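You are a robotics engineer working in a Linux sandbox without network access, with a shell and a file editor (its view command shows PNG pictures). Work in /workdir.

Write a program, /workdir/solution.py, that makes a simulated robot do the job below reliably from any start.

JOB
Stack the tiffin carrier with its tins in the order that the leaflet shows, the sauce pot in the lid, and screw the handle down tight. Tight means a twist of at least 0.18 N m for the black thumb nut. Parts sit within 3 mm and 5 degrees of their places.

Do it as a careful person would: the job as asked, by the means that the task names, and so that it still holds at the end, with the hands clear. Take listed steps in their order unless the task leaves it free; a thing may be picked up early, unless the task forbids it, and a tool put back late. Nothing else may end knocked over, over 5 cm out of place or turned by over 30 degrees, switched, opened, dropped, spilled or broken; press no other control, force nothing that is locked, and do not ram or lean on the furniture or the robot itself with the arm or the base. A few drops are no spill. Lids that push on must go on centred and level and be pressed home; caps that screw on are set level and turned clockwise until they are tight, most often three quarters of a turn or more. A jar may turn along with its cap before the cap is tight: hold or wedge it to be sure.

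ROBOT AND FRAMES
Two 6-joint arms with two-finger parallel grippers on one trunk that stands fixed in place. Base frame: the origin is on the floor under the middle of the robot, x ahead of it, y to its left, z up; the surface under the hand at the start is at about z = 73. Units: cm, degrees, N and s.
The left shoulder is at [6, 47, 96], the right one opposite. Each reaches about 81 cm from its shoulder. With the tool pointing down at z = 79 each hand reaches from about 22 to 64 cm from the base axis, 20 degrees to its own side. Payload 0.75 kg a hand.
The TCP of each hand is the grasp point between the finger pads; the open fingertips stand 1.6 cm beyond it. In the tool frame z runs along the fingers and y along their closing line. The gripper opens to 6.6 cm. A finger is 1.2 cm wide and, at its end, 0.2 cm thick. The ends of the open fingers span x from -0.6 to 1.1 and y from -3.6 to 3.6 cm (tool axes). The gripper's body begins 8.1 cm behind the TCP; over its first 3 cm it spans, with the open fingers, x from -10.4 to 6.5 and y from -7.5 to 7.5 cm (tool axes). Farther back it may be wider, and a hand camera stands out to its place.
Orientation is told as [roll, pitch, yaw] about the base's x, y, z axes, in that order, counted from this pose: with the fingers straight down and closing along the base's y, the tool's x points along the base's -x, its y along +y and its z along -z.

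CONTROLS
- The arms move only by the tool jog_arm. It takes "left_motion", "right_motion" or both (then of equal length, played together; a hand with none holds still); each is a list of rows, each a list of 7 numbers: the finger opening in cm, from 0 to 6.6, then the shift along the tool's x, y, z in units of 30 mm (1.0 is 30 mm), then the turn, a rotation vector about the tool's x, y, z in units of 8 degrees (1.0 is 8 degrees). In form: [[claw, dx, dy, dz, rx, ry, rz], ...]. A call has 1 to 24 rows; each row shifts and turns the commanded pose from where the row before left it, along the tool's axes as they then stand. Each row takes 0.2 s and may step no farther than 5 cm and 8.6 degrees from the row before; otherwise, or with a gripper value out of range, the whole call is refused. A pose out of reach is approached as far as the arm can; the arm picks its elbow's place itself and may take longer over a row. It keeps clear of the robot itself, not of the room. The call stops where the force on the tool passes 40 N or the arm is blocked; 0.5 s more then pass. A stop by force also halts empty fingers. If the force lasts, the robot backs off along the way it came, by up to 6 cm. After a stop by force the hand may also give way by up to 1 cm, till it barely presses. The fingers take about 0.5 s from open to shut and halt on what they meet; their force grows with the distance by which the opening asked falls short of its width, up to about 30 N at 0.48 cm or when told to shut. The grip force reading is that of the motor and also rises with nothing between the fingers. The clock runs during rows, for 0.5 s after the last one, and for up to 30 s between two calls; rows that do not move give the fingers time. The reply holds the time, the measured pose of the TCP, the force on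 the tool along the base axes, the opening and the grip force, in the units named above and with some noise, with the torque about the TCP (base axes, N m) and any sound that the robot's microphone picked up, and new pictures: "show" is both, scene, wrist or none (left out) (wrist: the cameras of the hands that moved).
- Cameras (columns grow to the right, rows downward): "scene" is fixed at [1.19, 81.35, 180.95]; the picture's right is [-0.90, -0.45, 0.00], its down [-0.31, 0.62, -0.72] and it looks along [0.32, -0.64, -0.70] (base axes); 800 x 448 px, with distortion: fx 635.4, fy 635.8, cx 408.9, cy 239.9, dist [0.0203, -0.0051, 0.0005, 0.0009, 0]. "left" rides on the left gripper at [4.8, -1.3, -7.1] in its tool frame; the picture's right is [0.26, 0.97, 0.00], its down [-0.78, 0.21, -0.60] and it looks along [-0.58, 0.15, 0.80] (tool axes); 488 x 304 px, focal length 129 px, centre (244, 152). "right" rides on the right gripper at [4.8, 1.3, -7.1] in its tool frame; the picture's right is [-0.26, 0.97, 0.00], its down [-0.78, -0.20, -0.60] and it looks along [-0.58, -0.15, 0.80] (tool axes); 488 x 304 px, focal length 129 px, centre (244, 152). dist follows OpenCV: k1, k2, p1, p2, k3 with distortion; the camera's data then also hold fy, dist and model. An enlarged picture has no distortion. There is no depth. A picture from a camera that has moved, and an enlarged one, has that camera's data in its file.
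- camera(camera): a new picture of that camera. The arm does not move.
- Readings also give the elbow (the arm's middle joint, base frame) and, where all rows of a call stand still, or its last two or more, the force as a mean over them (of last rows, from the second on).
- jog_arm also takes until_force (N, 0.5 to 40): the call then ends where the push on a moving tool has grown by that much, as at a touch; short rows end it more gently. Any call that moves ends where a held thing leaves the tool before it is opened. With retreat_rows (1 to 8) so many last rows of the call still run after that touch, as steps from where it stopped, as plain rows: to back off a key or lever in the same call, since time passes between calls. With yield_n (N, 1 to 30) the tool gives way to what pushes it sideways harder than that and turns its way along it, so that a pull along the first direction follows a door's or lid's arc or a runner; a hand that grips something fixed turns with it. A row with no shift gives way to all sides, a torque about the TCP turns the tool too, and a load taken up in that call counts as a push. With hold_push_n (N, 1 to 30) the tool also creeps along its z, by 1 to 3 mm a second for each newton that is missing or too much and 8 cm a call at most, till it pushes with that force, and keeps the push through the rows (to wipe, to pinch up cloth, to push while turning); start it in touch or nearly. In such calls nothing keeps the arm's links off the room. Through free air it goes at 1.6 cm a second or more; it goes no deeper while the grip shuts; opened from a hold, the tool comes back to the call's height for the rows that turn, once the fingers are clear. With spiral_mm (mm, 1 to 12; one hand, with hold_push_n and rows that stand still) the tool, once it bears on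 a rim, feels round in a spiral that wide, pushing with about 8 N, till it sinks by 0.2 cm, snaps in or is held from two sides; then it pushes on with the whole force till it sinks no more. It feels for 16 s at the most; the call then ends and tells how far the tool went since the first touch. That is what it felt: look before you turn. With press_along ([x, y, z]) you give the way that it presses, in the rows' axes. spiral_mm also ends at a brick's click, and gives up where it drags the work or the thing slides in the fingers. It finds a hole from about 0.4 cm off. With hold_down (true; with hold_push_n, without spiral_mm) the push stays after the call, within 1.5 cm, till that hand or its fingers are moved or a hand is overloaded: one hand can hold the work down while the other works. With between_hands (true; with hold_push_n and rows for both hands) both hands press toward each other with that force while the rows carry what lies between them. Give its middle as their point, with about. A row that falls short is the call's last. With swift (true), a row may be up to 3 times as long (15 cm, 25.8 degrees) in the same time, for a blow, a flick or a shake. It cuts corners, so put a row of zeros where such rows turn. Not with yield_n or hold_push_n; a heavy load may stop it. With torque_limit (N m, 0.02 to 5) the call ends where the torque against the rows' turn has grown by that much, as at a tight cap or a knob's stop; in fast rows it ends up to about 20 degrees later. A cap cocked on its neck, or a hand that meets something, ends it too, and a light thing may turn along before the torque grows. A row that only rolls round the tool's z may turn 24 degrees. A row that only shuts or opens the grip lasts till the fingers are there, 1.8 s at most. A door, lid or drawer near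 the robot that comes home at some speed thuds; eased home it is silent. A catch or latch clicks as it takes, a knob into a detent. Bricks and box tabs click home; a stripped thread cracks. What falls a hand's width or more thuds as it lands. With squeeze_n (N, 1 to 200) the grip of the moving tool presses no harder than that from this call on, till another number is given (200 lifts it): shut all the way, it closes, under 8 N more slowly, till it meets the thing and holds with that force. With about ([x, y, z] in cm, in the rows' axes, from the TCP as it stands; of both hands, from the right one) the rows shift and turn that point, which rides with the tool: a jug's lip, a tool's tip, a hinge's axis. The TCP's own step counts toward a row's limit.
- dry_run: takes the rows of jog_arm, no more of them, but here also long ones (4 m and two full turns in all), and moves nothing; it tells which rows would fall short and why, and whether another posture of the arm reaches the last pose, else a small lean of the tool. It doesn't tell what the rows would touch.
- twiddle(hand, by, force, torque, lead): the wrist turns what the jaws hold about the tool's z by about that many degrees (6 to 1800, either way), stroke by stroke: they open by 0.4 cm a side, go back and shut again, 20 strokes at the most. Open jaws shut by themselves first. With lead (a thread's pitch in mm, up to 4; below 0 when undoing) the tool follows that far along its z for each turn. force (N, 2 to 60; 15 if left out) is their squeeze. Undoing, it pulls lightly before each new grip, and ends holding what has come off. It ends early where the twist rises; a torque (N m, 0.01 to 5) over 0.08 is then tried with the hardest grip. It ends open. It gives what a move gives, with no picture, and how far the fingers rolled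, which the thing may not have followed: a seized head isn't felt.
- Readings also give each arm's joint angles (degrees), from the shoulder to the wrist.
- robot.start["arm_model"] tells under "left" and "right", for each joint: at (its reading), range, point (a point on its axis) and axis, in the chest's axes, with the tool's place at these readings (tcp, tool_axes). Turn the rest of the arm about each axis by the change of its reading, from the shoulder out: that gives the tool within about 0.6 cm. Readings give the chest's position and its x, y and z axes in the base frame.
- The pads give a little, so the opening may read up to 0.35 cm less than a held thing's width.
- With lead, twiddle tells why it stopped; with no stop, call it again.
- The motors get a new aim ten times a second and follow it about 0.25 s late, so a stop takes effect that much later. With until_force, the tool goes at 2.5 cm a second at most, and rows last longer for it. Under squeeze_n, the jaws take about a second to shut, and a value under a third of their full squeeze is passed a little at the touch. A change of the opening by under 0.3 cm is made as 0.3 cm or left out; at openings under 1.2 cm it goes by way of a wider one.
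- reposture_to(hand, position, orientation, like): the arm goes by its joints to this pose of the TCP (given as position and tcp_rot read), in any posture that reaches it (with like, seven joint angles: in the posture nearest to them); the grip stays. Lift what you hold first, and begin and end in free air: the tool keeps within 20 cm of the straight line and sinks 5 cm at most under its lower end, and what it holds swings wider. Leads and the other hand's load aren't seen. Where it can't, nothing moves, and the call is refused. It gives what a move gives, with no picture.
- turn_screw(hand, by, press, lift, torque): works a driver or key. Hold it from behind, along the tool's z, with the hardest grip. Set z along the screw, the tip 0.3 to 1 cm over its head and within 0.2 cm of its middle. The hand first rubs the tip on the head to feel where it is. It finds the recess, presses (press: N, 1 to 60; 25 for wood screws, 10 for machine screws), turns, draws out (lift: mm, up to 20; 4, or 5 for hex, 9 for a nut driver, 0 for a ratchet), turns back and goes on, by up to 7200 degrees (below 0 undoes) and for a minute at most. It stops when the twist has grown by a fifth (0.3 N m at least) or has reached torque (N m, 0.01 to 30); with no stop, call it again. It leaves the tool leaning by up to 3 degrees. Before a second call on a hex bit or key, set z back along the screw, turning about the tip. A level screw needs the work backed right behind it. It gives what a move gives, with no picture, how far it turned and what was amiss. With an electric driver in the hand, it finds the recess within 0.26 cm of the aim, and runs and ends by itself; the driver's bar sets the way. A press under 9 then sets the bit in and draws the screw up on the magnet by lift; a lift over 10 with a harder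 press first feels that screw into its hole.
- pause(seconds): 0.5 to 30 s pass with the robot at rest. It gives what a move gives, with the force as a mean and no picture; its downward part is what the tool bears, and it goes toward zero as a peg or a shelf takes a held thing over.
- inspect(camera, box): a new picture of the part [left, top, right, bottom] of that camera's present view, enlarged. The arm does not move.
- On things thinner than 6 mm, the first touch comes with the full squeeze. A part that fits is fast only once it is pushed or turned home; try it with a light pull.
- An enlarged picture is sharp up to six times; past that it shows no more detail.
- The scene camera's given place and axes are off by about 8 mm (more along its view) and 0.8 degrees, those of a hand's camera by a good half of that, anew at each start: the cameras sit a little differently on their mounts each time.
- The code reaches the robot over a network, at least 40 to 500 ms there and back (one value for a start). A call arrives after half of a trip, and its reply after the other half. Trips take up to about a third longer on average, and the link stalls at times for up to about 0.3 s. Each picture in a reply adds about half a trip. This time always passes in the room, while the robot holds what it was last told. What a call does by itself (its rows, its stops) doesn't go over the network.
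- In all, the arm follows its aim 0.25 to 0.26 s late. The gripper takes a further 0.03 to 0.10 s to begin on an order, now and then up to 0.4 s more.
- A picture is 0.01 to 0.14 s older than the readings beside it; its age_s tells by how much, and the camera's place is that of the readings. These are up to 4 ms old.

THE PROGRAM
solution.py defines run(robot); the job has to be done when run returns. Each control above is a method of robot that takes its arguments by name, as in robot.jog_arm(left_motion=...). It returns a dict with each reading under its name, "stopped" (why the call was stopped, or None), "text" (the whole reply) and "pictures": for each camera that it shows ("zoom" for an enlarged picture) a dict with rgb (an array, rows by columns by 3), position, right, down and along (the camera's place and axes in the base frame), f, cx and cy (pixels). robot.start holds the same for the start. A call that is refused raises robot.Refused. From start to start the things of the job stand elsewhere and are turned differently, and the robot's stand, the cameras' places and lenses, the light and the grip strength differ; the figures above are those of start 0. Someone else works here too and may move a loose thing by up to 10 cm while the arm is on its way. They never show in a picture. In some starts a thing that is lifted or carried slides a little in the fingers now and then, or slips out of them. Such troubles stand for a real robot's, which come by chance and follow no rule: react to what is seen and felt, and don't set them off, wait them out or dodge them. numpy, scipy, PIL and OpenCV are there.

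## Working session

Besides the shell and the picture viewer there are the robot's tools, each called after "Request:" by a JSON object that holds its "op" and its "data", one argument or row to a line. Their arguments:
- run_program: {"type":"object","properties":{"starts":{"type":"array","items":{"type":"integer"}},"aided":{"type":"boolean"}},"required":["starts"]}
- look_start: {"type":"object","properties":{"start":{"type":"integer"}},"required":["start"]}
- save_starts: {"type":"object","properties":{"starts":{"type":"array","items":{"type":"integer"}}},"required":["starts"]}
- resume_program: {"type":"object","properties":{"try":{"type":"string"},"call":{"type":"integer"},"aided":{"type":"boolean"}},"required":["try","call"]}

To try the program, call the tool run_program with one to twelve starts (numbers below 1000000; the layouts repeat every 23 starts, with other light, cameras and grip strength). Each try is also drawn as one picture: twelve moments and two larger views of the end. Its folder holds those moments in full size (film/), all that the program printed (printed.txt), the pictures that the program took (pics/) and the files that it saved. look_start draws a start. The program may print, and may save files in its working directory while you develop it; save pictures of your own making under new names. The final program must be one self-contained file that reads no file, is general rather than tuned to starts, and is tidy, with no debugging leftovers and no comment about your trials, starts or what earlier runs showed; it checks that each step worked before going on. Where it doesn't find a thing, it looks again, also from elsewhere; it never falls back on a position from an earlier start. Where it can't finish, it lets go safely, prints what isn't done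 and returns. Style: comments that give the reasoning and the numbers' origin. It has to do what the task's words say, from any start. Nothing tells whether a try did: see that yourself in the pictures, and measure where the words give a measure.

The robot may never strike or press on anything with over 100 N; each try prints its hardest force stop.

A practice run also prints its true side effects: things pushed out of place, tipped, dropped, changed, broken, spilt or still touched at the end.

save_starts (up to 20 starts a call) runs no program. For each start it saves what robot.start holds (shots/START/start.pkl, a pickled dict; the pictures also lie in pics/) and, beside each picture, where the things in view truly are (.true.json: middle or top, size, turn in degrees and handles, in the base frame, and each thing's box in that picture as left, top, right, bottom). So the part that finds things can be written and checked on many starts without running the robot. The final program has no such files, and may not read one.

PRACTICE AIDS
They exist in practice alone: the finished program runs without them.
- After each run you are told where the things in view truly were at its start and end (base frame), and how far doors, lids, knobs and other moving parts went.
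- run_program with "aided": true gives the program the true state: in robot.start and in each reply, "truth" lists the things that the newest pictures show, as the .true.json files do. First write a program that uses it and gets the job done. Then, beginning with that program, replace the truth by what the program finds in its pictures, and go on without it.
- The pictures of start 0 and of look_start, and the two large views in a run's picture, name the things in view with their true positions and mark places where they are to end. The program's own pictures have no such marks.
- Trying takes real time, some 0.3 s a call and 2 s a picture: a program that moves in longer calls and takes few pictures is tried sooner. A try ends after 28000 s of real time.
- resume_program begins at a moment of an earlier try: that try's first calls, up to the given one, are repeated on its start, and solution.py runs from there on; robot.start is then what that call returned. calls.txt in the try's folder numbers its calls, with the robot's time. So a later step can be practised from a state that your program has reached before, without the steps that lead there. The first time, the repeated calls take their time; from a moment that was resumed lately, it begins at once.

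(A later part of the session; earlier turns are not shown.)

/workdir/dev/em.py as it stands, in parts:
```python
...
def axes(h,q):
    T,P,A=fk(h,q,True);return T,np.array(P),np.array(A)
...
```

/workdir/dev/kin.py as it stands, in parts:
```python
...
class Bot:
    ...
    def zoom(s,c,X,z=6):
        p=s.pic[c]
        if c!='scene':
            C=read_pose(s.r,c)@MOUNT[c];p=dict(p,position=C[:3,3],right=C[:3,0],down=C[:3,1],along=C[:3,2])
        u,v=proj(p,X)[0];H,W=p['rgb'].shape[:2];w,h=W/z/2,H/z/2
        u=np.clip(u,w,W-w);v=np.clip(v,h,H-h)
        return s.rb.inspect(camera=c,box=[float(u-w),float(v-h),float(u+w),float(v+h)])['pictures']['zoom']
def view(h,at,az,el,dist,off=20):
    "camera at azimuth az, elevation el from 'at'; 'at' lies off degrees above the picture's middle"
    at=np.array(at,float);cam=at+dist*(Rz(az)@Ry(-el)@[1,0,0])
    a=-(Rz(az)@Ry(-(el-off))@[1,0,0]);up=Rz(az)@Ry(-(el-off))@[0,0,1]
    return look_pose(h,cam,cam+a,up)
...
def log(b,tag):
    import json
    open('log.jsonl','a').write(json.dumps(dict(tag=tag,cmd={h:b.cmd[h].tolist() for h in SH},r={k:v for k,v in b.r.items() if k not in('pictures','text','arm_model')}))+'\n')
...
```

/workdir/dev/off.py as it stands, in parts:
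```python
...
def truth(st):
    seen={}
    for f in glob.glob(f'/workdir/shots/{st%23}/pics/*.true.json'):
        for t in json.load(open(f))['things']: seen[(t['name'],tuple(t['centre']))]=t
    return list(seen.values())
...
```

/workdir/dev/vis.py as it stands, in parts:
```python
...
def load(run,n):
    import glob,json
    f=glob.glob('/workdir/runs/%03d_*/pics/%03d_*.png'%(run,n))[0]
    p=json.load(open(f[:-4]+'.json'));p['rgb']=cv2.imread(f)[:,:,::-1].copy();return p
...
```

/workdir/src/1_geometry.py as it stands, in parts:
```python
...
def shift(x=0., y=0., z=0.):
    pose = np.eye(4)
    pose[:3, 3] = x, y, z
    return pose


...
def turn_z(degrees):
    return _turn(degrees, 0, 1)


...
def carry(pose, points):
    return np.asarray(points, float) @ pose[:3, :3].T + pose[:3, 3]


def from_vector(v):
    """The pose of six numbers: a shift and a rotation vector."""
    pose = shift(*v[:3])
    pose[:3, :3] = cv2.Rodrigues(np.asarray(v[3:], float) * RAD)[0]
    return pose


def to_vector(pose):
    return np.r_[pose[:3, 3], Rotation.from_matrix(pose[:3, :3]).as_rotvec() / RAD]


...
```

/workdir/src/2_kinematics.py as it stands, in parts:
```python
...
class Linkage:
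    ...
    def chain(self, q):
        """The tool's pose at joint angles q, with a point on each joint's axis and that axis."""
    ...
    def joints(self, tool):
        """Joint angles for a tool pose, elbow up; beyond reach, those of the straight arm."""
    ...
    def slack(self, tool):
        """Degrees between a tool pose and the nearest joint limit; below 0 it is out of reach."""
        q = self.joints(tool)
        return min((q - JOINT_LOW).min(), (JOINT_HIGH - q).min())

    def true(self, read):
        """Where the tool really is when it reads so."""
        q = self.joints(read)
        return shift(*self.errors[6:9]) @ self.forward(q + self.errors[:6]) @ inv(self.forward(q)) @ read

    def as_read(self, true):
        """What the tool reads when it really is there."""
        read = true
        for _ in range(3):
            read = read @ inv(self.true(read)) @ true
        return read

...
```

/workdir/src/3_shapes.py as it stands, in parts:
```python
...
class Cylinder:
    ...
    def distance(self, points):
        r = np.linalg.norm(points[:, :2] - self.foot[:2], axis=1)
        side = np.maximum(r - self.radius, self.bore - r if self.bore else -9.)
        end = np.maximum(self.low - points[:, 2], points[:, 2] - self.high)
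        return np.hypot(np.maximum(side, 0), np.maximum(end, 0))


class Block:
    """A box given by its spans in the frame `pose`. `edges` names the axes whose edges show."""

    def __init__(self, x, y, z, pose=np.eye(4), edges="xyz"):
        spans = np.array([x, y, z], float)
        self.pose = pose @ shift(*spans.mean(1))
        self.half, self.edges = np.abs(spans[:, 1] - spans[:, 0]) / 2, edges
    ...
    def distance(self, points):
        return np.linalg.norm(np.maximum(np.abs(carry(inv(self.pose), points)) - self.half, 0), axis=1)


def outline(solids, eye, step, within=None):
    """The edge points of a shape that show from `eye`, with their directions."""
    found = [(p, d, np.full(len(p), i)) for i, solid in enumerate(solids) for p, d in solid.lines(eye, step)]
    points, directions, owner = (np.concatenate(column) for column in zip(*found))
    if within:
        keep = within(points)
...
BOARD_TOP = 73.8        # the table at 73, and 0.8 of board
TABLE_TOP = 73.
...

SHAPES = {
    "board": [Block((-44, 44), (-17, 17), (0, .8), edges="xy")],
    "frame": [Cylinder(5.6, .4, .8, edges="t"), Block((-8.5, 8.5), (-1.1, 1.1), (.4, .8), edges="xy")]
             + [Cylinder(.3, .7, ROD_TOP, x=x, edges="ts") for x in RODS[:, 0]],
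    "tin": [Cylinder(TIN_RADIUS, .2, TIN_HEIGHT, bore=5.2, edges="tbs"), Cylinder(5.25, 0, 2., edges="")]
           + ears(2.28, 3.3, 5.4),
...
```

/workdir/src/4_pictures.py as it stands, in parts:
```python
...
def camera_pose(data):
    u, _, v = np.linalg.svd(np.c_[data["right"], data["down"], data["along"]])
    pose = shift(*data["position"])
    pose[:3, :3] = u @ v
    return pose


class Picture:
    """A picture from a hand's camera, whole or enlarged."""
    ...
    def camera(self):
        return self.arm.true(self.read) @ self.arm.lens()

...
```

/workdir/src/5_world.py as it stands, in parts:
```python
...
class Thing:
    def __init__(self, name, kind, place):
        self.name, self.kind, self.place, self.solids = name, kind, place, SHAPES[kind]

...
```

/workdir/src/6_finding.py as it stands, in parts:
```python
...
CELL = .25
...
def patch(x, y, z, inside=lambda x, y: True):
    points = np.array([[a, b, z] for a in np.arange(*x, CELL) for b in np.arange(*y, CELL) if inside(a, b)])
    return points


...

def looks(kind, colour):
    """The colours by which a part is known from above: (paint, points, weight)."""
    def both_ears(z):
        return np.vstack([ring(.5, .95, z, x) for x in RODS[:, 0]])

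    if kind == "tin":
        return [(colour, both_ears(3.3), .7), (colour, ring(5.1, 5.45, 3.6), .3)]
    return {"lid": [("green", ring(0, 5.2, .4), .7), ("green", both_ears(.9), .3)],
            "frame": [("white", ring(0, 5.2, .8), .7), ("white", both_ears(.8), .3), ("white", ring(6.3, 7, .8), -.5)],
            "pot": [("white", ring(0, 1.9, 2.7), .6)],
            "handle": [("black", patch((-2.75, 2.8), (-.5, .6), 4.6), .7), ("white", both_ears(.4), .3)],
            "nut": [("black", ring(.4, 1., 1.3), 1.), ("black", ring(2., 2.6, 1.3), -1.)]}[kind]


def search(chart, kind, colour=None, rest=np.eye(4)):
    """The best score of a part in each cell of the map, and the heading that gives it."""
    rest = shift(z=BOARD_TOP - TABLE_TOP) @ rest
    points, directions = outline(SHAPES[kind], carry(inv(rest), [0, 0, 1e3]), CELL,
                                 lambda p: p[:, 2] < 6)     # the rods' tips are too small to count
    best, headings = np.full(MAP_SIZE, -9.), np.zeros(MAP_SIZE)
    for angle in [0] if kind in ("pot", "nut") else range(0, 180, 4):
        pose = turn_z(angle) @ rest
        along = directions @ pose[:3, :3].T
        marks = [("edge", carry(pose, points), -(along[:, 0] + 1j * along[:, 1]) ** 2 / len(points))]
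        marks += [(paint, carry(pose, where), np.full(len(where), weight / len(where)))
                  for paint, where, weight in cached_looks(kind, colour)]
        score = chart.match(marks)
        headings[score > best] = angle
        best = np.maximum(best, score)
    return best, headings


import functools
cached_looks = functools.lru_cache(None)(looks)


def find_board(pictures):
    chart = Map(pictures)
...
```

```bash
cd /workdir; cat solution.py; cat shots/0/pics/000_scene.true.json | head -150
```

```text
import numpy as np
from scipy.spatial.transform import Rotation as Rot
R0=np.diag([-1.,1.,-1.])
def rv(v): return Rot.from_rotvec(v).as_matrix()
def rpy(r): return Rot.from_euler('xyz',r,degrees=True).as_matrix()@R0
def pose(R,p):
    T=np.eye(4);T[:3,:3]=R;T[:3,3]=p;return T
def read_pose(r,h): return pose(rpy(r[h+'_tcp_rot']),r[h+'_position'])
def rows_to(A,B,claw,step=2.0,turn=6.0,nmin=1):
    d=B[:3,3]-A[:3,3]; w=Rot.from_matrix(A[:3,:3].T@B[:3,:3]).as_rotvec()
    n=max(nmin,int(np.ceil(np.linalg.norm(d)/step)),int(np.ceil(np.degrees(np.linalg.norm(w))/turn)))
    rows=[]
    for i in range(n):
        R=A[:3,:3]@rv(w*i/n)
        rows.append([claw]+list(map(float,R.T@d/n/3))+list(map(float,np.degrees(w)/n/8)))
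    return rows
def Rx(a):
    c,s=np.cos(np.radians(a)),np.sin(np.radians(a));return np.array([[1,0,0],[0,c,-s],[0,s,c]])
def Ry(a):
    c,s=np.cos(np.radians(a)),np.sin(np.radians(a));return np.array([[c,0,s],[0,1,0],[-s,0,c]])
def Rz(a):
    c,s=np.cos(np.radians(a)),np.sin(np.radians(a));return np.array([[c,-s,0],[s,c,0],[0,0,1]])
SH={'left':np.array([6,47,96.]),'right':np.array([6,-47,96.])}
SG={'left':np.array([-1,1,1,-1,1,-1.]),'right':np.ones(6)}
RT=Ry(-90)@R0
def fk(h,q,full=False):
    q=np.array(q,float)*SG[h]
    R1=Rz(q[0]);R2=R1@Ry(q[1]); e=SH[h]+R2@[6,0,30.]
    R3=R2@Ry(q[2]-90); w=e+R3@[30.,0,0]
    R4=R3@Rx(q[3]);R5=R4@Ry(q[4]);R6=R5@Rx(q[5])
    T=pose(R6@RT,w+R6@[20.,0,0])
    if full: return T,[SH[h],SH[h],e,w,w,w],[R1[:,2],R2[:,1],R3[:,1],R4[:,0],R5[:,1],R6[:,0]]
    return T
def ik(h,T):
    R6=T[:3,:3]@RT.T; w=T[:3,3]-20*R6[:,0]-SH[h]
    r=np.hypot(w[0],w[1]); d=np.hypot(r,w[2]); a=np.hypot(6,30)
    if d>a+30: return None
    q1=np.degrees(np.arctan2(w[1],w[0]))
    el=np.degrees(np.arctan2(w[2],r)+np.arccos((a*a+d*d-900)/(2*a*d)))
    q2=90-el-np.degrees(np.arctan2(6,30))
    q3=np.degrees(np.pi-np.arccos((a*a+900-d*d)/(60*a))+np.arctan2(6,30))
    M=(Rz(q1)@Ry(q2+q3-90)).T@R6
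    q5=np.degrees(np.arccos(np.clip(M[0,0],-1,1))); q4=np.degrees(np.arctan2(M[1,0],-M[2,0])); q6=np.degrees(np.arctan2(M[0,1],M[0,2]))
    return np.array([q1,q2,q3,q4,q5,q6])*SG[h]
def q_of(r,h):
    q=r[h+'_joint angles'];return np.array(q[:2]+q[3:])
def look_pose(h,cam,at,up=(0,0,1)):
    "tool pose that puts the hand camera at cam looking at 'at' with the picture's down toward up"
    a=np.array(at,float)-cam;a/=np.linalg.norm(a); d=np.array(up,float);d=d-a*(d@a);d/=np.linalg.norm(d)
    C=pose(np.c_[np.cross(d,a),d,a],cam)
    return C@np.linalg.inv(MOUNT[h])
def _m(s):
    R=np.array([[-0.26*s,0.97,0],[-0.78,-0.205*s,-0.6],[-0.58,-0.155*s,0.8]]).T
    u,_,v=np.linalg.svd(R);return pose(u@v,[4.8,1.3*s,-7.1])
MOUNT={'left':_m(-1),'right':_m(1)}
def cam_pose(p): 
    R=np.c_[p['right'],p['down'],p['along']];u,_,v=np.linalg.svd(R);return pose(u@v,p['position'])
def proj(p,X):
    c=(np.atleast_2d(X)-p['position'])@np.c_[p['right'],p['down'],p['along']]
    return np.c_[p['cx']+p['f']*c[:,0]/c[:,2],p['cy']+p['f']*c[:,1]/c[:,2]]
class Bot:
    def __init__(s,robot):
        s.rb=robot;s.r=robot.start;s.cmd={h:read_pose(s.r,h) for h in SH};s.claw={h:6.6 for h in SH};s.pic=dict(robot.start['pictures'])
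    def show(s,tag,h):
        r=s.r;print(tag,r['time'],r[h+'_position'],r[h+'_tcp_rot'],'F',r[h+'_ft_force'],r[h+'_ft_torque'],q_of(r,h),r[h+'_finger_gap'],r[h+'_grip_force'],r['stopped'])
    def jog(s,h,rows,**k):
        for i in range(0,len(rows),24):
            s.r=s.rb.jog_arm(**{h+'_motion':rows[i:i+24]},**k)
            s.pic.update(s.r['pictures'])
            if s.r['stopped']: return False
        return True
    def go(s,h,T,step=2.,turn=6.,**k):
        ok=s.jog(h,rows_to(s.cmd[h],T,s.claw[h],step,turn),**k)
        s.cmd[h]=T.copy() if ok else read_pose(s.r,h)
        return ok
    def shift(s,h,d,**k):
        T=s.cmd[h].copy();T[:3,3]+=d;return s.go(h,T,**k)
    def grip(s,h,c,n=3,**k):
        s.claw[h]=c;s.jog(h,[[c,0,0,0,0,0,0]]*n,**k)
    def cam(s,c):
        r=s.rb.camera(camera=c);s.pic.update(r['pictures']);return s.pic[c]
    def zoom(s,c,X,z=6):
        p=s.pic[c]
        if c!='scene':
            C=read_pose(s.r,c)@MOUNT[c];p=dict(p,position=C[:3,3],right=C[:3,0],down=C[:3,1],along=C[:3,2])
        u,v=proj(p,X)[0];H,W=p['rgb'].shape[:2];w,h=W/z/2,H/z/2
        u=np.clip(u,w,W-w);v=np.clip(v,h,H-h)
        return s.rb.inspect(camera=c,box=[float(u-w),float(v-h),float(u+w),float(v+h)])['pictures']['zoom']
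def view(h,at,az,el,dist,off=20):
    "camera at azimuth az, elevation el from 'at'; 'at' lies off degrees above the picture's middle"
    at=np.array(at,float);cam=at+dist*(Rz(az)@Ry(-el)@[1,0,0])
    a=-(Rz(az)@Ry(-(el-off))@[1,0,0]);up=Rz(az)@Ry(-(el-off))@[0,0,1]
    return look_pose(h,cam,cam+a,up)
def hop(b,h,T,z=100):
    A=b.cmd[h].copy()
    if np.linalg.norm(A[:3,3]-T[:3,3])>3:
        A[2,3]=max(A[2,3],z);B=T.copy();B[2,3]=max(B[2,3],z)
        b.go(h,A,step=3);b.go(h,B,step=3,turn=8)
    b.go(h,T,step=2)
def log(b,tag):
    import json
    open('log.jsonl','a').write(json.dumps(dict(tag=tag,cmd={h:b.cmd[h].tolist() for h in SH},r={k:v for k,v in b.r.items() if k not in('pictures','text','arm_model')}))+'\n')
LO=np.array([-170,-100,16,-168,12,-168.]);HI=np.array([170,66,172,168,120,168.])
def okq(q): return q is not None and (q>LO).all() and (q<HI).all()
BALLS=np.array([[.25,3.3,1,.8],[.25,-3.3,1,.8],[.3,4.3,-2.5,1.8],[.3,-4.3,-2.5,1.8],[0,5,-6,2.3],[0,-5,-6,2.3],[0,5,-9.6,4],[0,-5,-9.6,4],[0,0,-9.6,4],[4.8,0,-8,2.6],[-8.2,0,-10.5,3.3],[0,0,-14,4],[0,0,-19,4]])
def freeq(h,q,rods):
    T=fk(h,q);P=BALLS[:,:3]@T[:3,:3].T+T[:3,3];r=BALLS[:,3]
    if (P[:,2]-r<79.5).any() or (P[:,0]+r>66).any() or ((P[:,0]-r<24)&(P[:,2]-r<86)).any() or (np.abs(P[:,1])+r>56).any(): return False
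    for c in rods:
        if ((np.hypot(P[:,0]-c[0],P[:,1]-c[1])<r+2.5)&(P[:,2]-r<94.5)).any(): return False
    return True
def jpath(h,q0,q1):
    n=1
    while True:
        Q=[q0+(q1-q0)*i/n for i in range(n+1)];Ts=[fk(h,q) for q in Q]
        if all(len(rows_to(a,b,0,3.0,7.5))==1 for a,b in zip(Ts,Ts[1:])): return Q,Ts
        n+=1+n//6
def jgo(b,h,q1,rods=None,**k):
    q0=ik(h,b.cmd[h]);Q,Ts=jpath(h,q0,q1)
    if rods is not None and not all(freeq(h,q,rods) for q in Q[1:]): return False
    b.jog(h,[rows_to(a,c,b.claw[h],3.,7.5)[0] for a,c in zip(Ts,Ts[1:])],**k);b.cmd[h]=Ts[-1]
    e=np.linalg.norm(read_pose(b.r,h)[:3,3]-b.cmd[h][:3,3])
    if e>1.5 or b.r['stopped'] or 'short' in b.r['text']:
        print('OFF',e,q0,q1,b.r['text']);raise SystemExit
    return True
SURVEY=[((31,-42,103),0,0,0),((51,-42,103),0,8,0),((44,-30,102),100,0,12),((50,-17,103),15,15,0),((46,-13,103),15,52,0),((33,-13,103),0,0,-8),((42,-26,102),-75,0,-10)]
def run(robot):
    b=Bot(robot)
    park=np.array([0,-30,110,0,100,0.])
    for h in SH: jgo(b,h,ik(h,b.cmd[h])+[0,-10,0,0,5,0])
    jgo(b,'right',park)
    for h,s in (('left',-1),('right',1)):
        for p,yaw,a,c in SURVEY:
            T=pose(Rz(s*yaw)@Ry(-a)@Rx(s*c)@R0,np.array(p)*[1,s,1]);q=ik(h,T)
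            jgo(b,h,q);b.cam(h);log(b,'cal')
            if a>40: robot.inspect(camera=h,box=[122,0,366,152])
        jgo(b,h,park)
{"time_s": 0.0, "things": [{"name": "green enamel tin", "centre": [36.2, -23.2, 75.6], "size": [17.0, 11.0, 3.6], "yaw": -95.0, "tilt": 0, "foot_top_z": [73.8, 77.4], "box": [466, 212, 505, 258]}, {"name": "red enamel tin", "centre": [55.7, 15.2, 75.6], "size": [17.0, 11.0, 3.6], "yaw": -176.0, "tilt": 0, "foot_top_z": [73.8, 77.4], "box": [286, 297, 361, 349]}, {"name": "white enamel tin", "centre": [58.5, -31.8, 75.6], "size": [17.0, 11.0, 3.6], "yaw": -90.0, "tilt": 0, "foot_top_z": [73.8, 77.4], "box": [394, 170, 420, 208]}, {"name": "yellow enamel tin", "centre": [36.8, 0.3, 75.6], "size": [17.0, 11.0, 3.6], "yaw": -117.0, "tilt": 0, "foot_top_z": [73.8, 77.4], "box": [403, 280, 449, 330]}, {"name": "carrier lid", "centre": [60.4, 31.4, 74.6], "size": [17.0, 11.2, 1.6], "yaw": 166.0, "tilt": 0, "foot_top_z": [73.8, 75.4], "box": [229, 352, 289, 406]}, {"name": "orange sauce pot", "centre": [32.7, 25.7, 75.1], "size": [4.4, 4.4, 2.7], "yaw": 108.0, "tilt": 0, "foot_top_z": [73.8, 76.5], "box": [386, 394, 410, 422]}, {"name": "carrier handle", "centre": [55.3, -49.9, 76.4], "size": [17.0, 2.2, 5.2], "yaw": -27.0, "tilt": 0, "foot_top_z": [73.8, 79.0], "box": [432, 138, 474, 176]}, {"name": "black thumb nut", "centre": [40.4, -35.8, 74.8], "size": [2.6, 2.6, 2.0], "yaw": 14.0, "tilt": 0, "foot_top_z": [73.8, 75.8], "box": [479, 197, 490, 208]}, {"name": "black thumb nut", "centre": [41.9, -42.8, 74.8], "size": [2.6, 2.6, 2.0], "yaw": 98.0, "tilt": 0, "foot_top_z": [73.8, 75.8], "box": [484, 180, 494, 190]}, {"name": "blue prep board", "centre": [49.5, -11.3, 73.4], "size": [88.0, 34.0, 0.8], "yaw": -90.0, "tilt": 0, "foot_top_z": [73.0, 73.8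], "box": [230, 140, 539, 445]}, {"name": "carrier frame", "centre": [52.5, -11.3, 83.0], "size": [17.0, 11.2, 18.5], "yaw": -90.0, "tilt": 0, "foot_top_z": [73.8, 92.3], "box": [372, 172, 420, 277]}]}
```

View /workdir/start0/pics/000_scene.png

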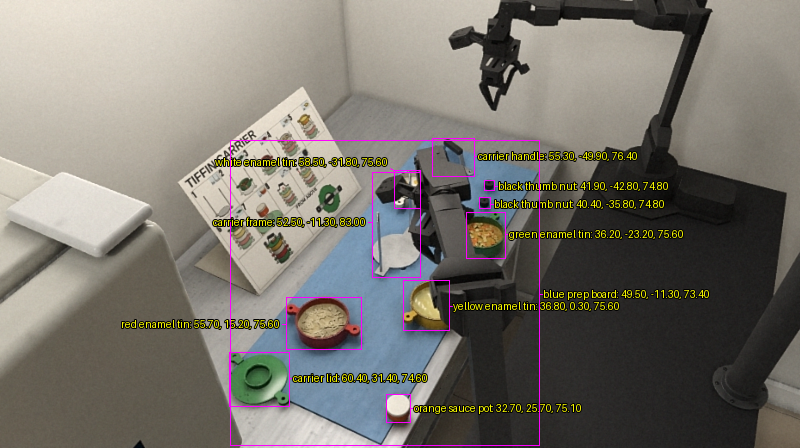

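```bash
cd /workdir; ls runs | tr '\n' ' '; ls runs/013_start1/pics; cat > dev/lay.py <<'E'
from off import *
for st in range(23):
    T=truth(st);s=''
    for n,k in (('frame','F'),('green','G'),('red ','R'),('white','W'),('yellow','Y'),('lid','L'),('pot','P'),('handle','H'),('nut','N')):
        for t in T:
            if n in t['name']: s+=' %s(%.0f,%.0f%s%s)'%(k,t['centre'][0],t['centre'][1],',%d'%(t['yaw']%180) if k not in 'FPN' else '',' t%d'%t['tilt'] if t['tilt'] else '')
    print(st,s)
E
cd dev; python lay.py
```

```text
003_start4 004_start4 005_start4 006_start5 007_start5 008_start5 009_start5 010_start5 011_start5 012_start0 012_start1 012_start10 012_start11 012_start2 012_start3 012_start4 012_start5 012_start6 012_start7 012_start8 012_start9 013_start1 013_start10 013_start12 013_start13 013_start17 013_start19 013_start21 013_start3 013_start5 013_start7 013_start8 013_start9 000_left.json
000_left.png
000_right.json
000_right.png
000_scene.json
000_scene.png
006_left.json
006_left.png
009_left.json
009_left.png
011_left.json
011_left.png
014_left.json
014_left.png
016_left.json
016_left.png
017_zoom.json
017_zoom.png
020_left.json
020_left.png
022_left.json
022_left.png
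026_right.json
026_right.png
028_right.json
028_right.png
031_right.json
031_right.png
033_right.json
033_right.png
036_right.json
036_right.png
037_zoom.json
037_zoom.png
039_right.json
039_right.png
042_right.json
042_right.png
0  F(52,-11) G(36,-23,85) R(56,15,4) W(58,-32,90) Y(37,0,63) L(60,31,166) P(33,26) H(55,-50,153) N(40,-36) N(42,-43)
1  F(48,-6) G(32,-31,66) R(54,14,90) W(54,-27,90) Y(36,16,16) L(52,40,108 t5) P(31,30) H(56,-46,62) N(38,-10) N(48,-38)
2  F(48,-6) G(38,-27,90) R(54,14,90) W(52,-26,77) Y(37,16,88) L(50,38,157 t8) P(32,36) H(56,-44,171) N(41,-50) N(37,-43)
3  F(58,-6) G(42,-43,97) R(64,14,90) W(64,-27,90) Y(46,14,150) L(63,35,10) P(38,38 t20) H(60,-49,1) N(47,-12) N(63,-40)
4  F(48,-6) G(36,-33,169) R(54,14,90) W(54,-27,90) Y(32,12,81) L(50,38,27 t8) P(26,32 t17) H(51,-43,0) N(42,-48) N(54,-52)
5  F(48,-6) G(38,-27,90) R(54,14,90) W(54,-27,90) Y(33,18,98) L(52,36,23) P(38,34) H(51,-49,159) N(38,-46) N(33,-45)
6  F(42,-6) G(33,-27,90) R(48,12,87) W(48,-29,71) Y(28,6,89) L(50,33,23) P(28,30) H(42,-49,165) N(27,-40) N(40,-43)
7  F(42,-11) G(29,-33,23) R(42,10,146) W(48,-32,90) Y(26,-13,84) L(40,34,175 t7) P(34,23) H(48,-52,166) N(36,-52) N(40,-45)
8  F(48,-6) G(31,-12,68) R(54,14,90) W(50,-31,43) Y(38,14,90) L(52,37,157) P(28,9) H(37,-52,37 t4) N(26,-32 t90) N(54,-48)
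9  F(48,-6) G(34,-27,86) R(54,14,90) W(44,-51,1 t8) Y(33,-1,96) L(46,35,100) P(30,29) H(51,-34,73) N(44,-30) N(31,-51 t7)
10  F(58,-6) G(48,-27,90) R(61,15,91) W(64,-27,90) Y(43,16,128) L(62,38,167 t8) P(39,32) H(58,-47,77 t4) N(68,-47) N(35,-41 t90)
11  F(42,-11) G(26,-23,77) R(49,12,85) W(48,-32,90) Y(33,9,90) L(53,32,72) P(35,26) H(52,-49,156) N(28,-50) N(24,-39)
12  F(52,-6) G(40,-30,83) R(58,14,90) W(56,-45,89) Y(40,16,8) L(53,34,116) P(33,36) H(41,-53,1 t92) N(36,-11) N(62,-21)
13  F(48,-16) G(32,-47,111) R(54,4,90) W(54,-37,90) Y(33,4,81) L(53,24,26) P(28,28 t19) H(60,-55,106) N(50,-60) N(28,-30)
14  F(48,-6) G(31,-19,96) R(54,14,90) W(54,-27,90) Y(32,11,65) L(58,37,75) P(37,27) H(57,-45,53) N(46,-48) N(40,-42)
15  F(48,-6) G(38,-27,90) R(44,15,166) W(54,-27,90) Y(35,-4,89) L(57,36,78) P(28,23) H(28,-28,93) N(29,-44) N(42,-49)
16  F(48,-6) G(38,-28,0) R(54,14,90) W(54,-27,90) Y(32,7,71) L(53,35,131) P(32,28) H(53,-44,4) N(32,-38) N(47,-52 t90)
17  F(42,-11) G(33,-32,90) R(48,9,90) W(48,-32,90) Y(33,9,90) L(38,29,149) P(23,4) H(28,-47,160) N(21,-35 t90) N(34,-57)
18  F(48,-6) G(31,-23,105) R(54,14,90) W(52,-27,24) Y(33,13,131) L(57,36,109) P(30,34) H(51,-43,0) N(56,-49) N(29,-43)
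19  F(48,-11) G(31,-26,62) R(54,9,90) W(54,-32,90) Y(35,10,94) L(49,33,129 t6) P(35,31) H(40,-56,113 t4) N(30,-46) N(53,-55)
20  F(52,-6) G(43,-27,90) R(58,15,105) W(58,-27,90) Y(43,14,90) L(55,39,58 t6) P(39,30) H(32,-46,77 t4) N(49,-48) N(56,-50)
21  F(48,-6) G(32,-19,101) R(54,14,90) W(56,-44,131) Y(38,14,90) L(46,35,154) P(31,39 t18) H(35,-45,8) N(32,-38) N(35,-54 t180)
22  F(48,-6) G(33,-31,88) R(54,14,90) W(54,-27,90) Y(33,11,104) L(51,34,86) P(30,36) H(49,-43,19) N(45,-52) N(51,-52)
```

```bash
cd /workdir; python - <<'E'
import pickle,numpy as np
for st in (0,1,5,13):
    s=pickle.load(open(f'shots/{st}/start.pkl','rb'))
    print(st,s['chest position'],s['left_position'],s['left_tcp_rot'],s['right_position'],s['right_tcp_rot'])
print(s.keys());print(s['arm_model']['right'])
E
cat runs/013_start1/calls.txt | cut -c1-150 | head -8; python - <<'E'
import json
for l in list(open('/workdir/runs/013_start1/log.jsonl'))[:1]: print(json.loads(l)['r'])
E
ls runs/011_start5 runs/009_start5/pics | head -80 | tr '\n' ' '
```

```text
0 [0.01, 0.0, 95.99] [35.1, 1.95, 95.48] [0.8, 0.6, -0.3] [39.55, -35.55, 105.89] [-0.2, 0.6, 0.1]
1 [0.01, -0.01, 96.01] [35.17, -1.79, 95.43] [1.0, 0.6, -0.3] [38.51, -31.21, 108.72] [-0.3, 0.8, 0.1]
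5 [-0.01, 0.0, 96.0] [35.11, -0.3, 95.47] [0.9, 0.6, -0.3] [40.68, -37.42, 105.08] [-0.2, 0.7, 0.1]
13 [-0.01, 0.02, 96.0] [35.17, -0.6, 95.49] [0.8, 0.6, -0.3] [34.1, -49.23, 100.64] [0.1, 0.7, -0.1]
dict_keys(['stopped', 'text', 'time', 'left_position', 'left_tcp_rot', 'left_ft_force', 'left_ft_torque', 'left_finger_gap', 'left_grip_force', 'left_joint angles', 'left_elbow', 'right_position', 'right_tcp_rot', 'right_ft_force', 'right_ft_torque', 'right_finger_gap', 'right_grip_force', 'right_joint angles', 'right_elbow', 'chest position', 'chest axes', 'pictures', 'arm_model'])
{'at': [-4.58, -13.0, 0.0, 114.46, 0.07, 79.33, -4.51], 'range': [[-175.0, 175.0], [-104.0, 70.0], [0.0, 0.0], [2.0, 178.0], [-175.0, 175.0], [-105.0, 126.0], [-175.0, 175.0]], 'point': [[6.0, -47.0, -4.8], [6.0, -47.0, 0.0], [6.0, -47.0, 0.0], [5.06, -46.92, 30.57], [24.6, -48.49, 26.6], [34.36, -49.27, 24.61], [34.22, -49.25, 14.14]], 'axis': [[0.0, 0.0, 1.0], [0.0799, 0.9968, 0.0], [0.0, 0.0, 0.0], [0.0799, 0.9968, 0.0], [0.9769, -0.0783, -0.1986], [0.0801, 0.9968, 0.0012], [-0.0135, 0.0023, -0.9999]], 'slides': [False, False, False, False, False, False, False], 'tcp': [34.1, -49.23, 4.64], 'tool_axes': [[-0.9999, 0.0023, 0.0127], [0.0023, 1.0, 0.0023], [-0.0127, 0.0023, -0.9999]]}
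1 1.4 s jog_arm
2 2.7 s jog_arm
3 5.1 s jog_arm
4 9.4 s jog_arm
5 9.6 s camera
6 11.9 s jog_arm
7 12.1 s camera
8 15.9 s jog_arm
{'stopped': None, 'time': 9.4, 'left_position': [30.98, 42.05, 102.89], 'left_tcp_rot': [-0.9, 0.1, 0.0], 'left_ft_force': [5.2, -0.9, 3.2], 'left_ft_torque': [0.05, 0.09, 0.0], 'left_finger_gap': 6.6, 'left_grip_force': 0.0, 'left_joint angles': [10.5, -19.4, 0.0, 115.9, 0.9, 83.5, 10.3], 'left_elbow': [1.7, 47.8, 126.31], 'right_position': [25.77, -47.01, 110.14], 'right_tcp_rot': [0.5, -0.3, 0.0], 'right_ft_force': [0.7, -0.2, 0.2], 'right_ft_torque': [-0.04, 0.0, 0.01], 'right_finger_gap': 6.6, 'right_grip_force': 0.0, 'right_joint angles': [-0.5, -30.0, 0.0, 110.1, 0.5, 99.7, -0.5], 'right_elbow': [-3.91, -46.9, 125.01], "left joints allow a turn about the tool's z of": [180.0, -160.0], 'chest position': [0.01, -0.01, 96.01], 'chest axes': [[1.0, 0.0, 0.0], [0.0, 1.0, 0.0], [0.0, 0.0, 1.0]], 'truth': [{'name': 'green enamel tin', 'centre': [32.2, -30.6, 75.6], 'size': [17.0, 11.0, 3.6], 'yaw': 66.0, 'tilt': 0, 'foot_top_z': [73.8, 77.4]}, {'name': 'red enamel tin', 'centre': [53.5, 14.2, 75.6], 'size': [17.0, 11.0, 3.6], 'yaw': -90.0, 'tilt': 0, 'foot_top_z': [73.8, 77.4]}, {'name': 'white enamel tin', 'centre': [53.5, -26.8, 75.6], 'size': [17.0, 11.0, 3.6], 'yaw': -90.0, 'tilt': 0, 'foot_top_z': [73.8, 77.4]}, {'name': 'yellow enamel tin', 'centre': [35.8, 15.9, 75.6], 'size': [17.0, 11.0, 3.6], 'yaw': 16.0, 'tilt': 0, 'foot_top_z': [73.8, 77.4]}, {'name': 'carrier lid', 'centre': [52.4, 39.7, 74.4], 'size': [17.0, 11.2, 1.6], 'yaw': -72.0, 'tilt': 5, 'foot_top_z': [72.9, 76.0]}, {'name': 'orange sauce pot', 'centre': [30.9, 29.7, 75.1], 'size': [4.4, 4.4, 2.7], 'yaw': 9.0, 'tilt': 0, 'foot_top_z': [73.8, 76.5]}, {'name': 'carrier handle',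 'centre': [55.8, -46.2, 76.4], 'size': [17.0, 2.2, 5.2], 'yaw': 62.0, 'tilt': 0, 'foot_top_z': [73.8, 79.0]}, {'name': 'black thumb nut', 'centre': [38.3, -10.3, 74.8], 'size': [2.6, 2.6, 2.0], 'yaw': -53.0, 'tilt': 0, 'foot_top_z': [73.8, 75.8]}, {'name': 'black thumb nut', 'centre': [47.9, -38.1, 74.8], 'size': [2.6, 2.6, 2.0], 'yaw': 9.0, 'tilt': 0, 'foot_top_z': [73.8, 75.8]}]}
runs/009_start5/pics: 000_left.json 000_left.png 000_right.json 000_right.png 000_scene.json 000_scene.png  runs/011_start5: calls.txt film film.png pics printed.txt solution.py 
```

```bash
cd /workdir; python - <<'E'
import cv2,numpy as np
ims=[cv2.imread(f) for f in ('runs/013_start1/pics/036_right.png','runs/013_start1/pics/037_zoom.png','runs/013_start10/pics/037_zoom.png','runs/013_start17/pics/037_zoom.png')]
print([i.shape for i in ims])
ims=[cv2.resize(i,(700,436)) for i in ims]
cv2.imwrite('pics/a.png',np.vstack([np.hstack(ims[:2]),np.hstack(ims[2:])]))
E
```

```text
[ WARN:0@0.035] global loadsave.cpp:275 findDecoder imread_('runs/013_start17/pics/037_zoom.png'): can't open/read file: check file path/integrity
Traceback (most recent call last):
  File "<stdin>", line 3, in <module>
AttributeError: 'NoneType' object has no attribute 'shape'
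```

View /workdir/pics/a.png

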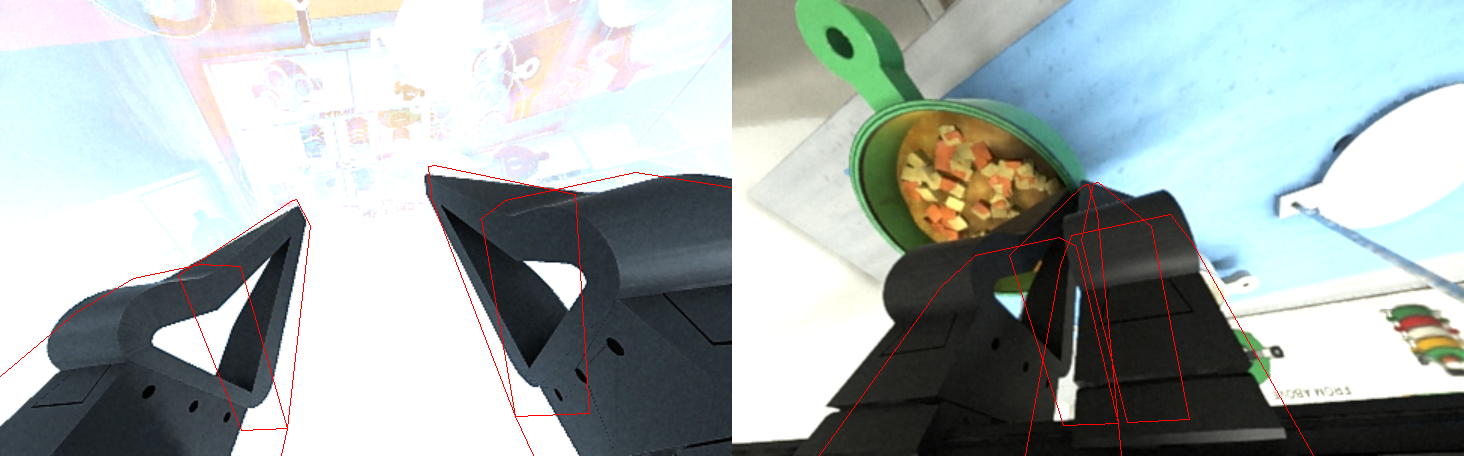

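```bash
cd /workdir; python - <<'E'
import cv2,numpy as np,glob
z=[sorted(glob.glob(f'runs/013_start{s}/pics/*zoom.png'))[-1] for s in (1,10,17)]
ims=[cv2.imread(f) for f in ['runs/013_start1/pics/036_right.png']+z]
print([i.shape for i in ims])
ims=[cv2.resize(i,(600,374)) for i in ims]
cv2.imwrite('pics/a.png',np.vstack([np.hstack(ims[:2]),np.hstack(ims[2:])]))
E
```

```text
[(304, 488, 3), (304, 488, 3), (304, 488, 3), (304, 488, 3)]
```

View /workdir/pics/a.png

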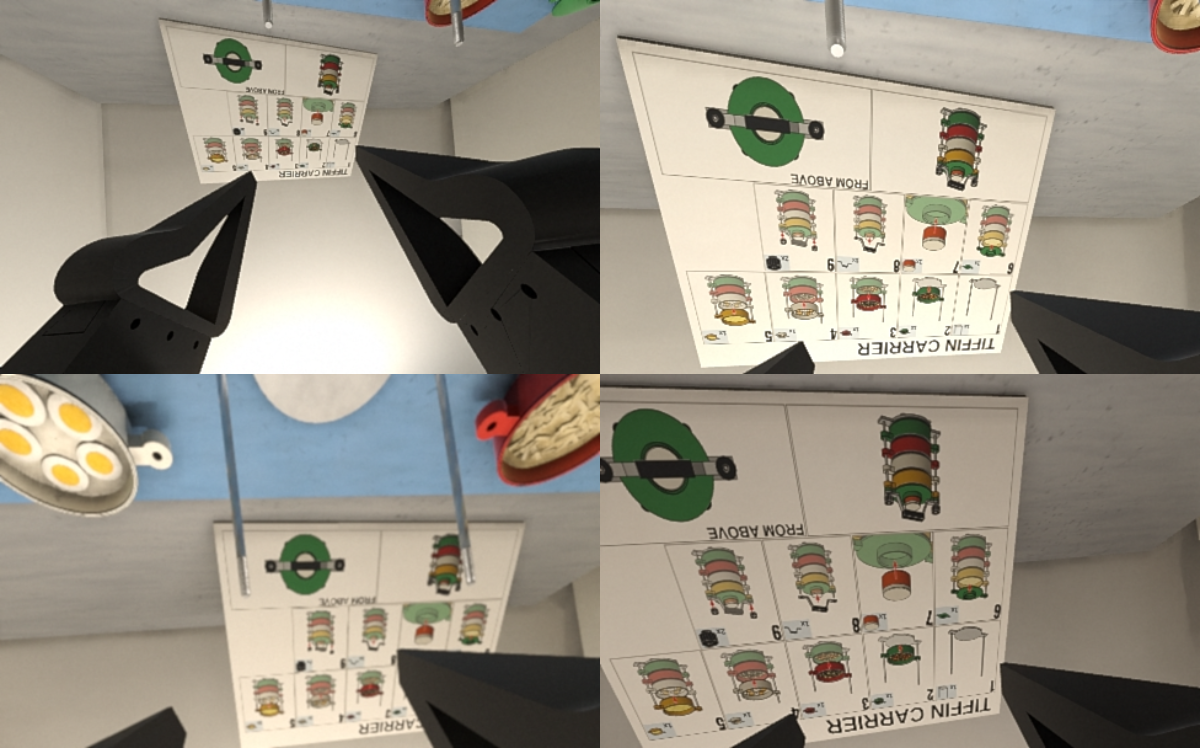

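```bash
cd /workdir; python - <<'E'
import re
s=open('src/3_shapes.py').read()
s=s.replace('''        return np.hypot(np.maximum(side, 0), np.maximum(end, 0))
''','''        return np.hypot(np.maximum(side, 0), np.maximum(end, 0))

    def skin(self):
        """Points on the side and the top, a centimetre apart at the most."""
        rings = [(self.radius, z) for z in np.linspace(self.low, self.high, int(2 + self.high - self.low))]
        rings += [(radius, self.high) for radius in np.arange(self.radius - 1, self.bore, -1)]
        return self.foot + [[radius * np.cos(a), radius * np.sin(a), z] for radius, z in rings
                            for a in np.linspace(0, 2 * np.pi, int(2 + 7 * radius), endpoint=False)]
''')
s=s.replace('''self.half, 0), axis=1)


def outline''','''self.half, 0), axis=1)

    def skin(self, step=1.):
        grid = itertools.product(*(np.linspace(-h, h, int(2 + 2 * h / step)) for h in self.half))
        return carry(self.pose, list(grid))


def outline''')
s+='''@functools.lru_cache(None)
def hand_blocks(gap, side):
    """The hand as blocks in the tool's frame: the fingers in slices, their rail, motor and both cameras."""
    blocks = [Block((-2.8, 2.8), (-7.5, 7.5), (-11.2, -8.1)), Block((-3.2, 3.2), (-3.6, 3.6), (-23, -11)),
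              Block((-10.4, -2), (-2.4, 2.4), (-13.5, -8.4)), Block((3, 6.5), (side * -.4, side * 3), (-10, -6.5))]
    for x, thick, z in (((-.8, 1.2), .45, (1.6, .9)), ((-1.3, 1.5), .85, (.9, -.5)),
                        ((-2.1, 1.9), 1.55, (-.5, -3)), ((-3, 3.3), 2.2, (-3, -8.1))):
        blocks += [Block(x, (s * gap / 2, s * (gap / 2 + thick)), z) for s in (1, -1)]
    return tuple(blocks)


'''
open('src/3_shapes.py','w').write(s)
s=open('src/6_finding.py').read()
s=s.replace('''import functools
cached_looks = functools.lru_cache(None)(looks)


''','').replace('cached_looks','looks').replace('def looks(','@functools.lru_cache(None)\ndef looks(')
s=s.replace('''    points = np.array([[a, b, z] for a in np.arange(*x, CELL) for b in np.arange(*y, CELL) if inside(a, b)])
    return points
''','''    return np.array([[a, b, z] for a in np.arange(*x, CELL) for b in np.arange(*y, CELL) if inside(a, b)])
''')
open('src/6_finding.py','w').write(s)
E
cat > src/7_arm.py <<'E'
# ---------------------------------------------------------------------------
# Moving an arm
# ---------------------------------------------------------------------------

OPEN = 6.6


class Stopped(Trouble):
    """The robot ended a move early."""


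def between(a, b, step, turn):
    """Poses from a (left out) to b on a straight line, `step` cm and `turn` degrees apart at the most."""
    way = to_vector(inv(a) @ b)
    count = int(max(np.linalg.norm(way[:3]) / step, np.linalg.norm(way[3:]) / turn)) + 1
    return [a @ from_vector(way * i / count) for i in range(1, count + 1)]


class Arm(Linkage):
    """One arm. `read` is its reading, `aim` its command, and `tool` where it really is."""

    def __init__(self, robot, name):
        self.robot, self.name, self.side = robot, name, 1 if name == "right" else -1
        start = robot.start
        self.note(start)
        self.aim, self.claw, self.gain = self.read, self.gap, np.ones(3, np.float32)
        super().__init__(np.add(start["chest position"], start["arm_model"][name]["point"][1]),
                         inv(self.read) @ camera_pose(start["pictures"][name]))

    def note(self, reply):
        self.read = shift(*reply[self.name + "_position"])
        self.read[:3, :3] = Rotation.from_euler("xyz", reply[self.name + "_tcp_rot"], degrees=True).as_matrix()
        self.read = self.read @ DOWN
        self.gap, self.force = reply[self.name + "_finger_gap"], np.array(reply[self.name + "_ft_force"])
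        self.reply = reply

    @property
    def tool(self):
        return self.true(self.read)

    def blocks(self, gap=None):
        return hand_blocks(round(self.gap if gap is None else gap, 1), self.side)

    def send(self, aims, **options):
        """Commands one row for each pose."""
        for first in range(0, len(aims), 24):
            batch = aims[first:first + 24]
            rows = [[self.claw, *(to_vector(inv(a) @ b) / [3, 3, 3, 8, 8, 8]).tolist()]
                    for a, b in zip([self.aim] + batch, batch)]
            self.note(self.robot.jog_arm(**{self.name + "_motion": rows}, **options))
            self.aim = batch[-1]
            if self.reply["stopped"]:
                self.aim = self.read
                raise Stopped(f"the {self.name} arm stopped: {self.reply['stopped']}")

    def sync(self):
        """Rows are steps from a command that no reading tells. A move by joints sets it to a known pose."""
        angles = Rotation.from_matrix((self.aim @ DOWN)[:3, :3]).as_euler("xyz", degrees=True)
        self.note(self.robot.reposture_to(hand=self.name, position=self.aim[:3, 3].tolist(),
                                          orientation=angles.tolist()))

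    def aim_for(self, goal):
        """The command that brings the tool to `goal`, if it goes on trailing its command as it does now."""
        aim = self.as_read(goal)
        aim[:3, 3] += self.aim[:3, 3] - self.read[:3, 3]
        aim[:3, :3] = self.aim[:3, :3] @ self.read[:3, :3].T @ aim[:3, :3]
        return aim

    def move(self, goal, step=1., **options):
        self.send(between(self.aim, self.aim_for(goal), step, 4 * step), **options)

    def miss(self, goal, at=np.eye(4)):
        """How far a frame `at` on the tool is from where `goal` wants it: a shift and a turn, in the base's axes."""
        now, wanted = self.tool @ at, goal @ at
        return np.r_[wanted[:3, 3] - now[:3, 3], to_vector(wanted @ inv(now))[3:]]

    def settle(self, goal, within=.15, tries=5, step=1.):
        """Moves, and moves again by what friction and sag have left over."""
        for _ in range(tries):
            self.move(goal, step)
            miss = self.miss(goal)
            if np.linalg.norm(miss[:3]) < within and np.linalg.norm(miss[3:]) < 5 * within:
                break
        return np.linalg.norm(miss[:3])

    def grip(self, opening, **options):
        self.claw = float(opening)
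        self.send([self.aim] * 3, **options)

    def picture(self):
        return Picture(self.robot.camera(camera=self.name)["pictures"][self.name], self, self.gap)

    def zoom(self, whole, point, radius):
        """An enlarged picture of what lies within `radius` cm of a point, or None if that is out of view."""
        point = carry(inv(whole.camera()), [point])
        size = np.array(whole.rgb.shape[1::-1])
        middle = whole.pixels(point)[0]
        if point[0, 2] < 1 or (middle < 0).any() or (middle > size).any():
            return None
        # Away from the picture's middle the wide lens stretches things by 1 / cos^2 of the angle.
        pixels = radius * whole.f * np.linalg.norm(point) / point[0, 2] ** 2
        half = size / 2 * np.clip(2 * pixels / size[1], 1 / 6, 1)
        middle = np.clip(middle, half, size - half)
        reply = self.robot.inspect(camera=self.name, box=np.r_[middle - half, middle + half].tolist())
        return Picture(reply["pictures"]["zoom"], self, self.gap)


E
cat > src/8_room.py <<'E'
# ---------------------------------------------------------------------------
# Keeping clear: the room between a hand, its load and everything else
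# ---------------------------------------------------------------------------

@functools.lru_cache(None)
def skin(solids):
    return np.vstack([solid.skin() for solid in solids])


@functools.lru_cache(None)
def corners(blocks):
    return np.vstack([block.skin(99) for block in blocks])


def gap_to(solids, pose, cloud):
    """The least distance from a shape at `pose` to a cloud of points; 5 cm stands for any more."""
    local, hull = carry(inv(pose), cloud), skin(solids)
    local = local[((local > hull.min(0) - 5) & (local < hull.max(0) + 5)).all(1)]
    return min(solid.distance(local).min(initial=5) for solid in solids)


class Room:
    """The surroundings as they stand now, less the things that a move is meant to touch."""

    def __init__(self, world, *left_out):
        self.board = world.board.pose[:3, 3]
        self.things = [t for t in world.things if t not in left_out and t is not world.board and not t.place.hand]
        self.cloud = np.vstack([carry(t.pose, skin(t.solids)) for t in self.things] + [np.empty((0, 3))])

    def furniture(self, points):
        """The least distance from points to the furniture.

        The leaflet, 27 high and 42 wide, stands 3 cm behind the board; walls rise 13 cm
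        beyond the board's ends; the robot's stand is 83 high and ends at x = 20.
        """
        x, y, _ = (points - self.board).T
        leaflet = np.maximum(np.maximum(20 - x, np.abs(y) - 26), points[:, 2] - TABLE_TOP - 28)
        stand = np.maximum(points[:, 0] - 20, points[:, 2] - 84)
        return min(leaflet.min(), stand.min(), 57 - np.abs(y).max())

    def around(self, arm, tool, gap=None, load=None):
        """The room round a hand at `tool`, and round its load, which is (solids, pose in the hand)."""
        blocks = arm.blocks(gap)
        points = carry(tool, corners(blocks))
        # The fingertips have to come close to the board; the body behind them doesn't.
        body = points[corners(blocks)[:, 2] < -2, 2].min() - BOARD_TOP
        room = min(gap_to(blocks, tool, self.cloud), self.furniture(points), body)
        if load:
            solids, pose = load[0], tool @ load[1]
            room = min(room, gap_to(solids, pose, self.cloud), self.furniture(carry(pose, skin(solids))))
        return room


def sweep(arm, a, b):
    """Poses from a to b. The wrist moves as the first three joints would move it, and the
    tool turns about the vertical, the way round that its last joint allows: a level load stays level."""
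    qa, qb = arm.joints(a), arm.joints(b)
    spin = (qb - qa) @ [1, 0, 0, 0, 0, -1]
    rest = np.r_[0, 0, 0, to_vector(inv(a) @ turn_z(-spin) @ b)[3:]]
    for count in itertools.count(int(max(abs(spin) / 7, np.abs(qb - qa)[:3].max() / 4)) + 1, 3):
        poses = [a]
        for t in np.arange(1, count + 1) / count:
            pose = turn_z(t * spin) @ a @ from_vector(t * rest)
            pose[:3, 3] = arm.chain(qa + t * (qb - qa))[1][3]
            poses.append(pose @ shift(z=HAND))
        steps = np.abs([to_vector(inv(p) @ q) for p, q in zip(poses, poses[1:])])
        if np.linalg.norm(steps[:, :3], axis=1).max() < 2.5 and np.linalg.norm(steps[:, 3:], axis=1).max() < 7.5:
            return poses[1:]


def lifted(arm, tool, z, nearer=0.):
    """The pose raised to height z, and drawn toward the shoulder by `nearer` or as far as reach asks."""
    pose = shift(z=max(z - tool[2, 3], 0)) @ tool
    wrist = carry(pose, [0, 0, -HAND]) - arm.shoulder
    out = np.hypot(*wrist[:2])
    limit = np.sqrt(max(59 ** 2 - wrist[2] ** 2, 0))      # the straight arm spans 60.6
    return shift(*(wrist[:2] / out * (max(min(out - nearer, limit), min(out, 24)) - out))) @ pose


def route(arm, start, goal, room, load=None):
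    """The lowest clear way between two tool poses, so that what slips falls least far; None if there is none."""
    # 2.5 cm covers the sag and the lag of an arm on the move; the ends may be closer to things than that.
    needed = [min(room.around(arm, end, load=load) - .3, 2.5) for end in (start, goal)]
    lowest = min(start[2, 3], goal[2, 3])
    for nearer, z in itertools.product((0, 10, 20), (lowest, *(TABLE_TOP + h for h in (9, 13, 18, 23, 28, 33)))):
        if z < lowest:
            continue
        stops = [start, lifted(arm, start, z, nearer), lifted(arm, goal, z, nearer), goal]
        poses = [pose for a, b in zip(stops, stops[1:]) if not np.allclose(a, b) for pose in sweep(arm, a, b)]

        def clear(pose):
            eased = [room_at_end + .3 * np.linalg.norm(pose[:3, 3] - end[:3, 3])
                     for room_at_end, end in zip(needed, (start, goal))]
            return arm.slack(pose) > -4 and room.around(arm, pose, load=load) >= min(*eased, 2.5)

        if all(clear(pose) for pose in poses[len(poses) // 2:] + poses[:len(poses) // 2]):
            return poses
    return None


E
sed -i 's/^SHAPES = {/SHAPES = {/' src/3_shapes.py; python - <<'E'
s=open('/workdir/src/5_world.py').read()
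s=s.replace("self.name, self.kind, self.place, self.solids = name, kind, place, SHAPES[kind]","self.name, self.kind, self.place, self.solids = name, kind, place, tuple(SHAPES[kind])")
open('/workdir/src/5_world.py','w').write(s)
E
```

```text
(no output)
```

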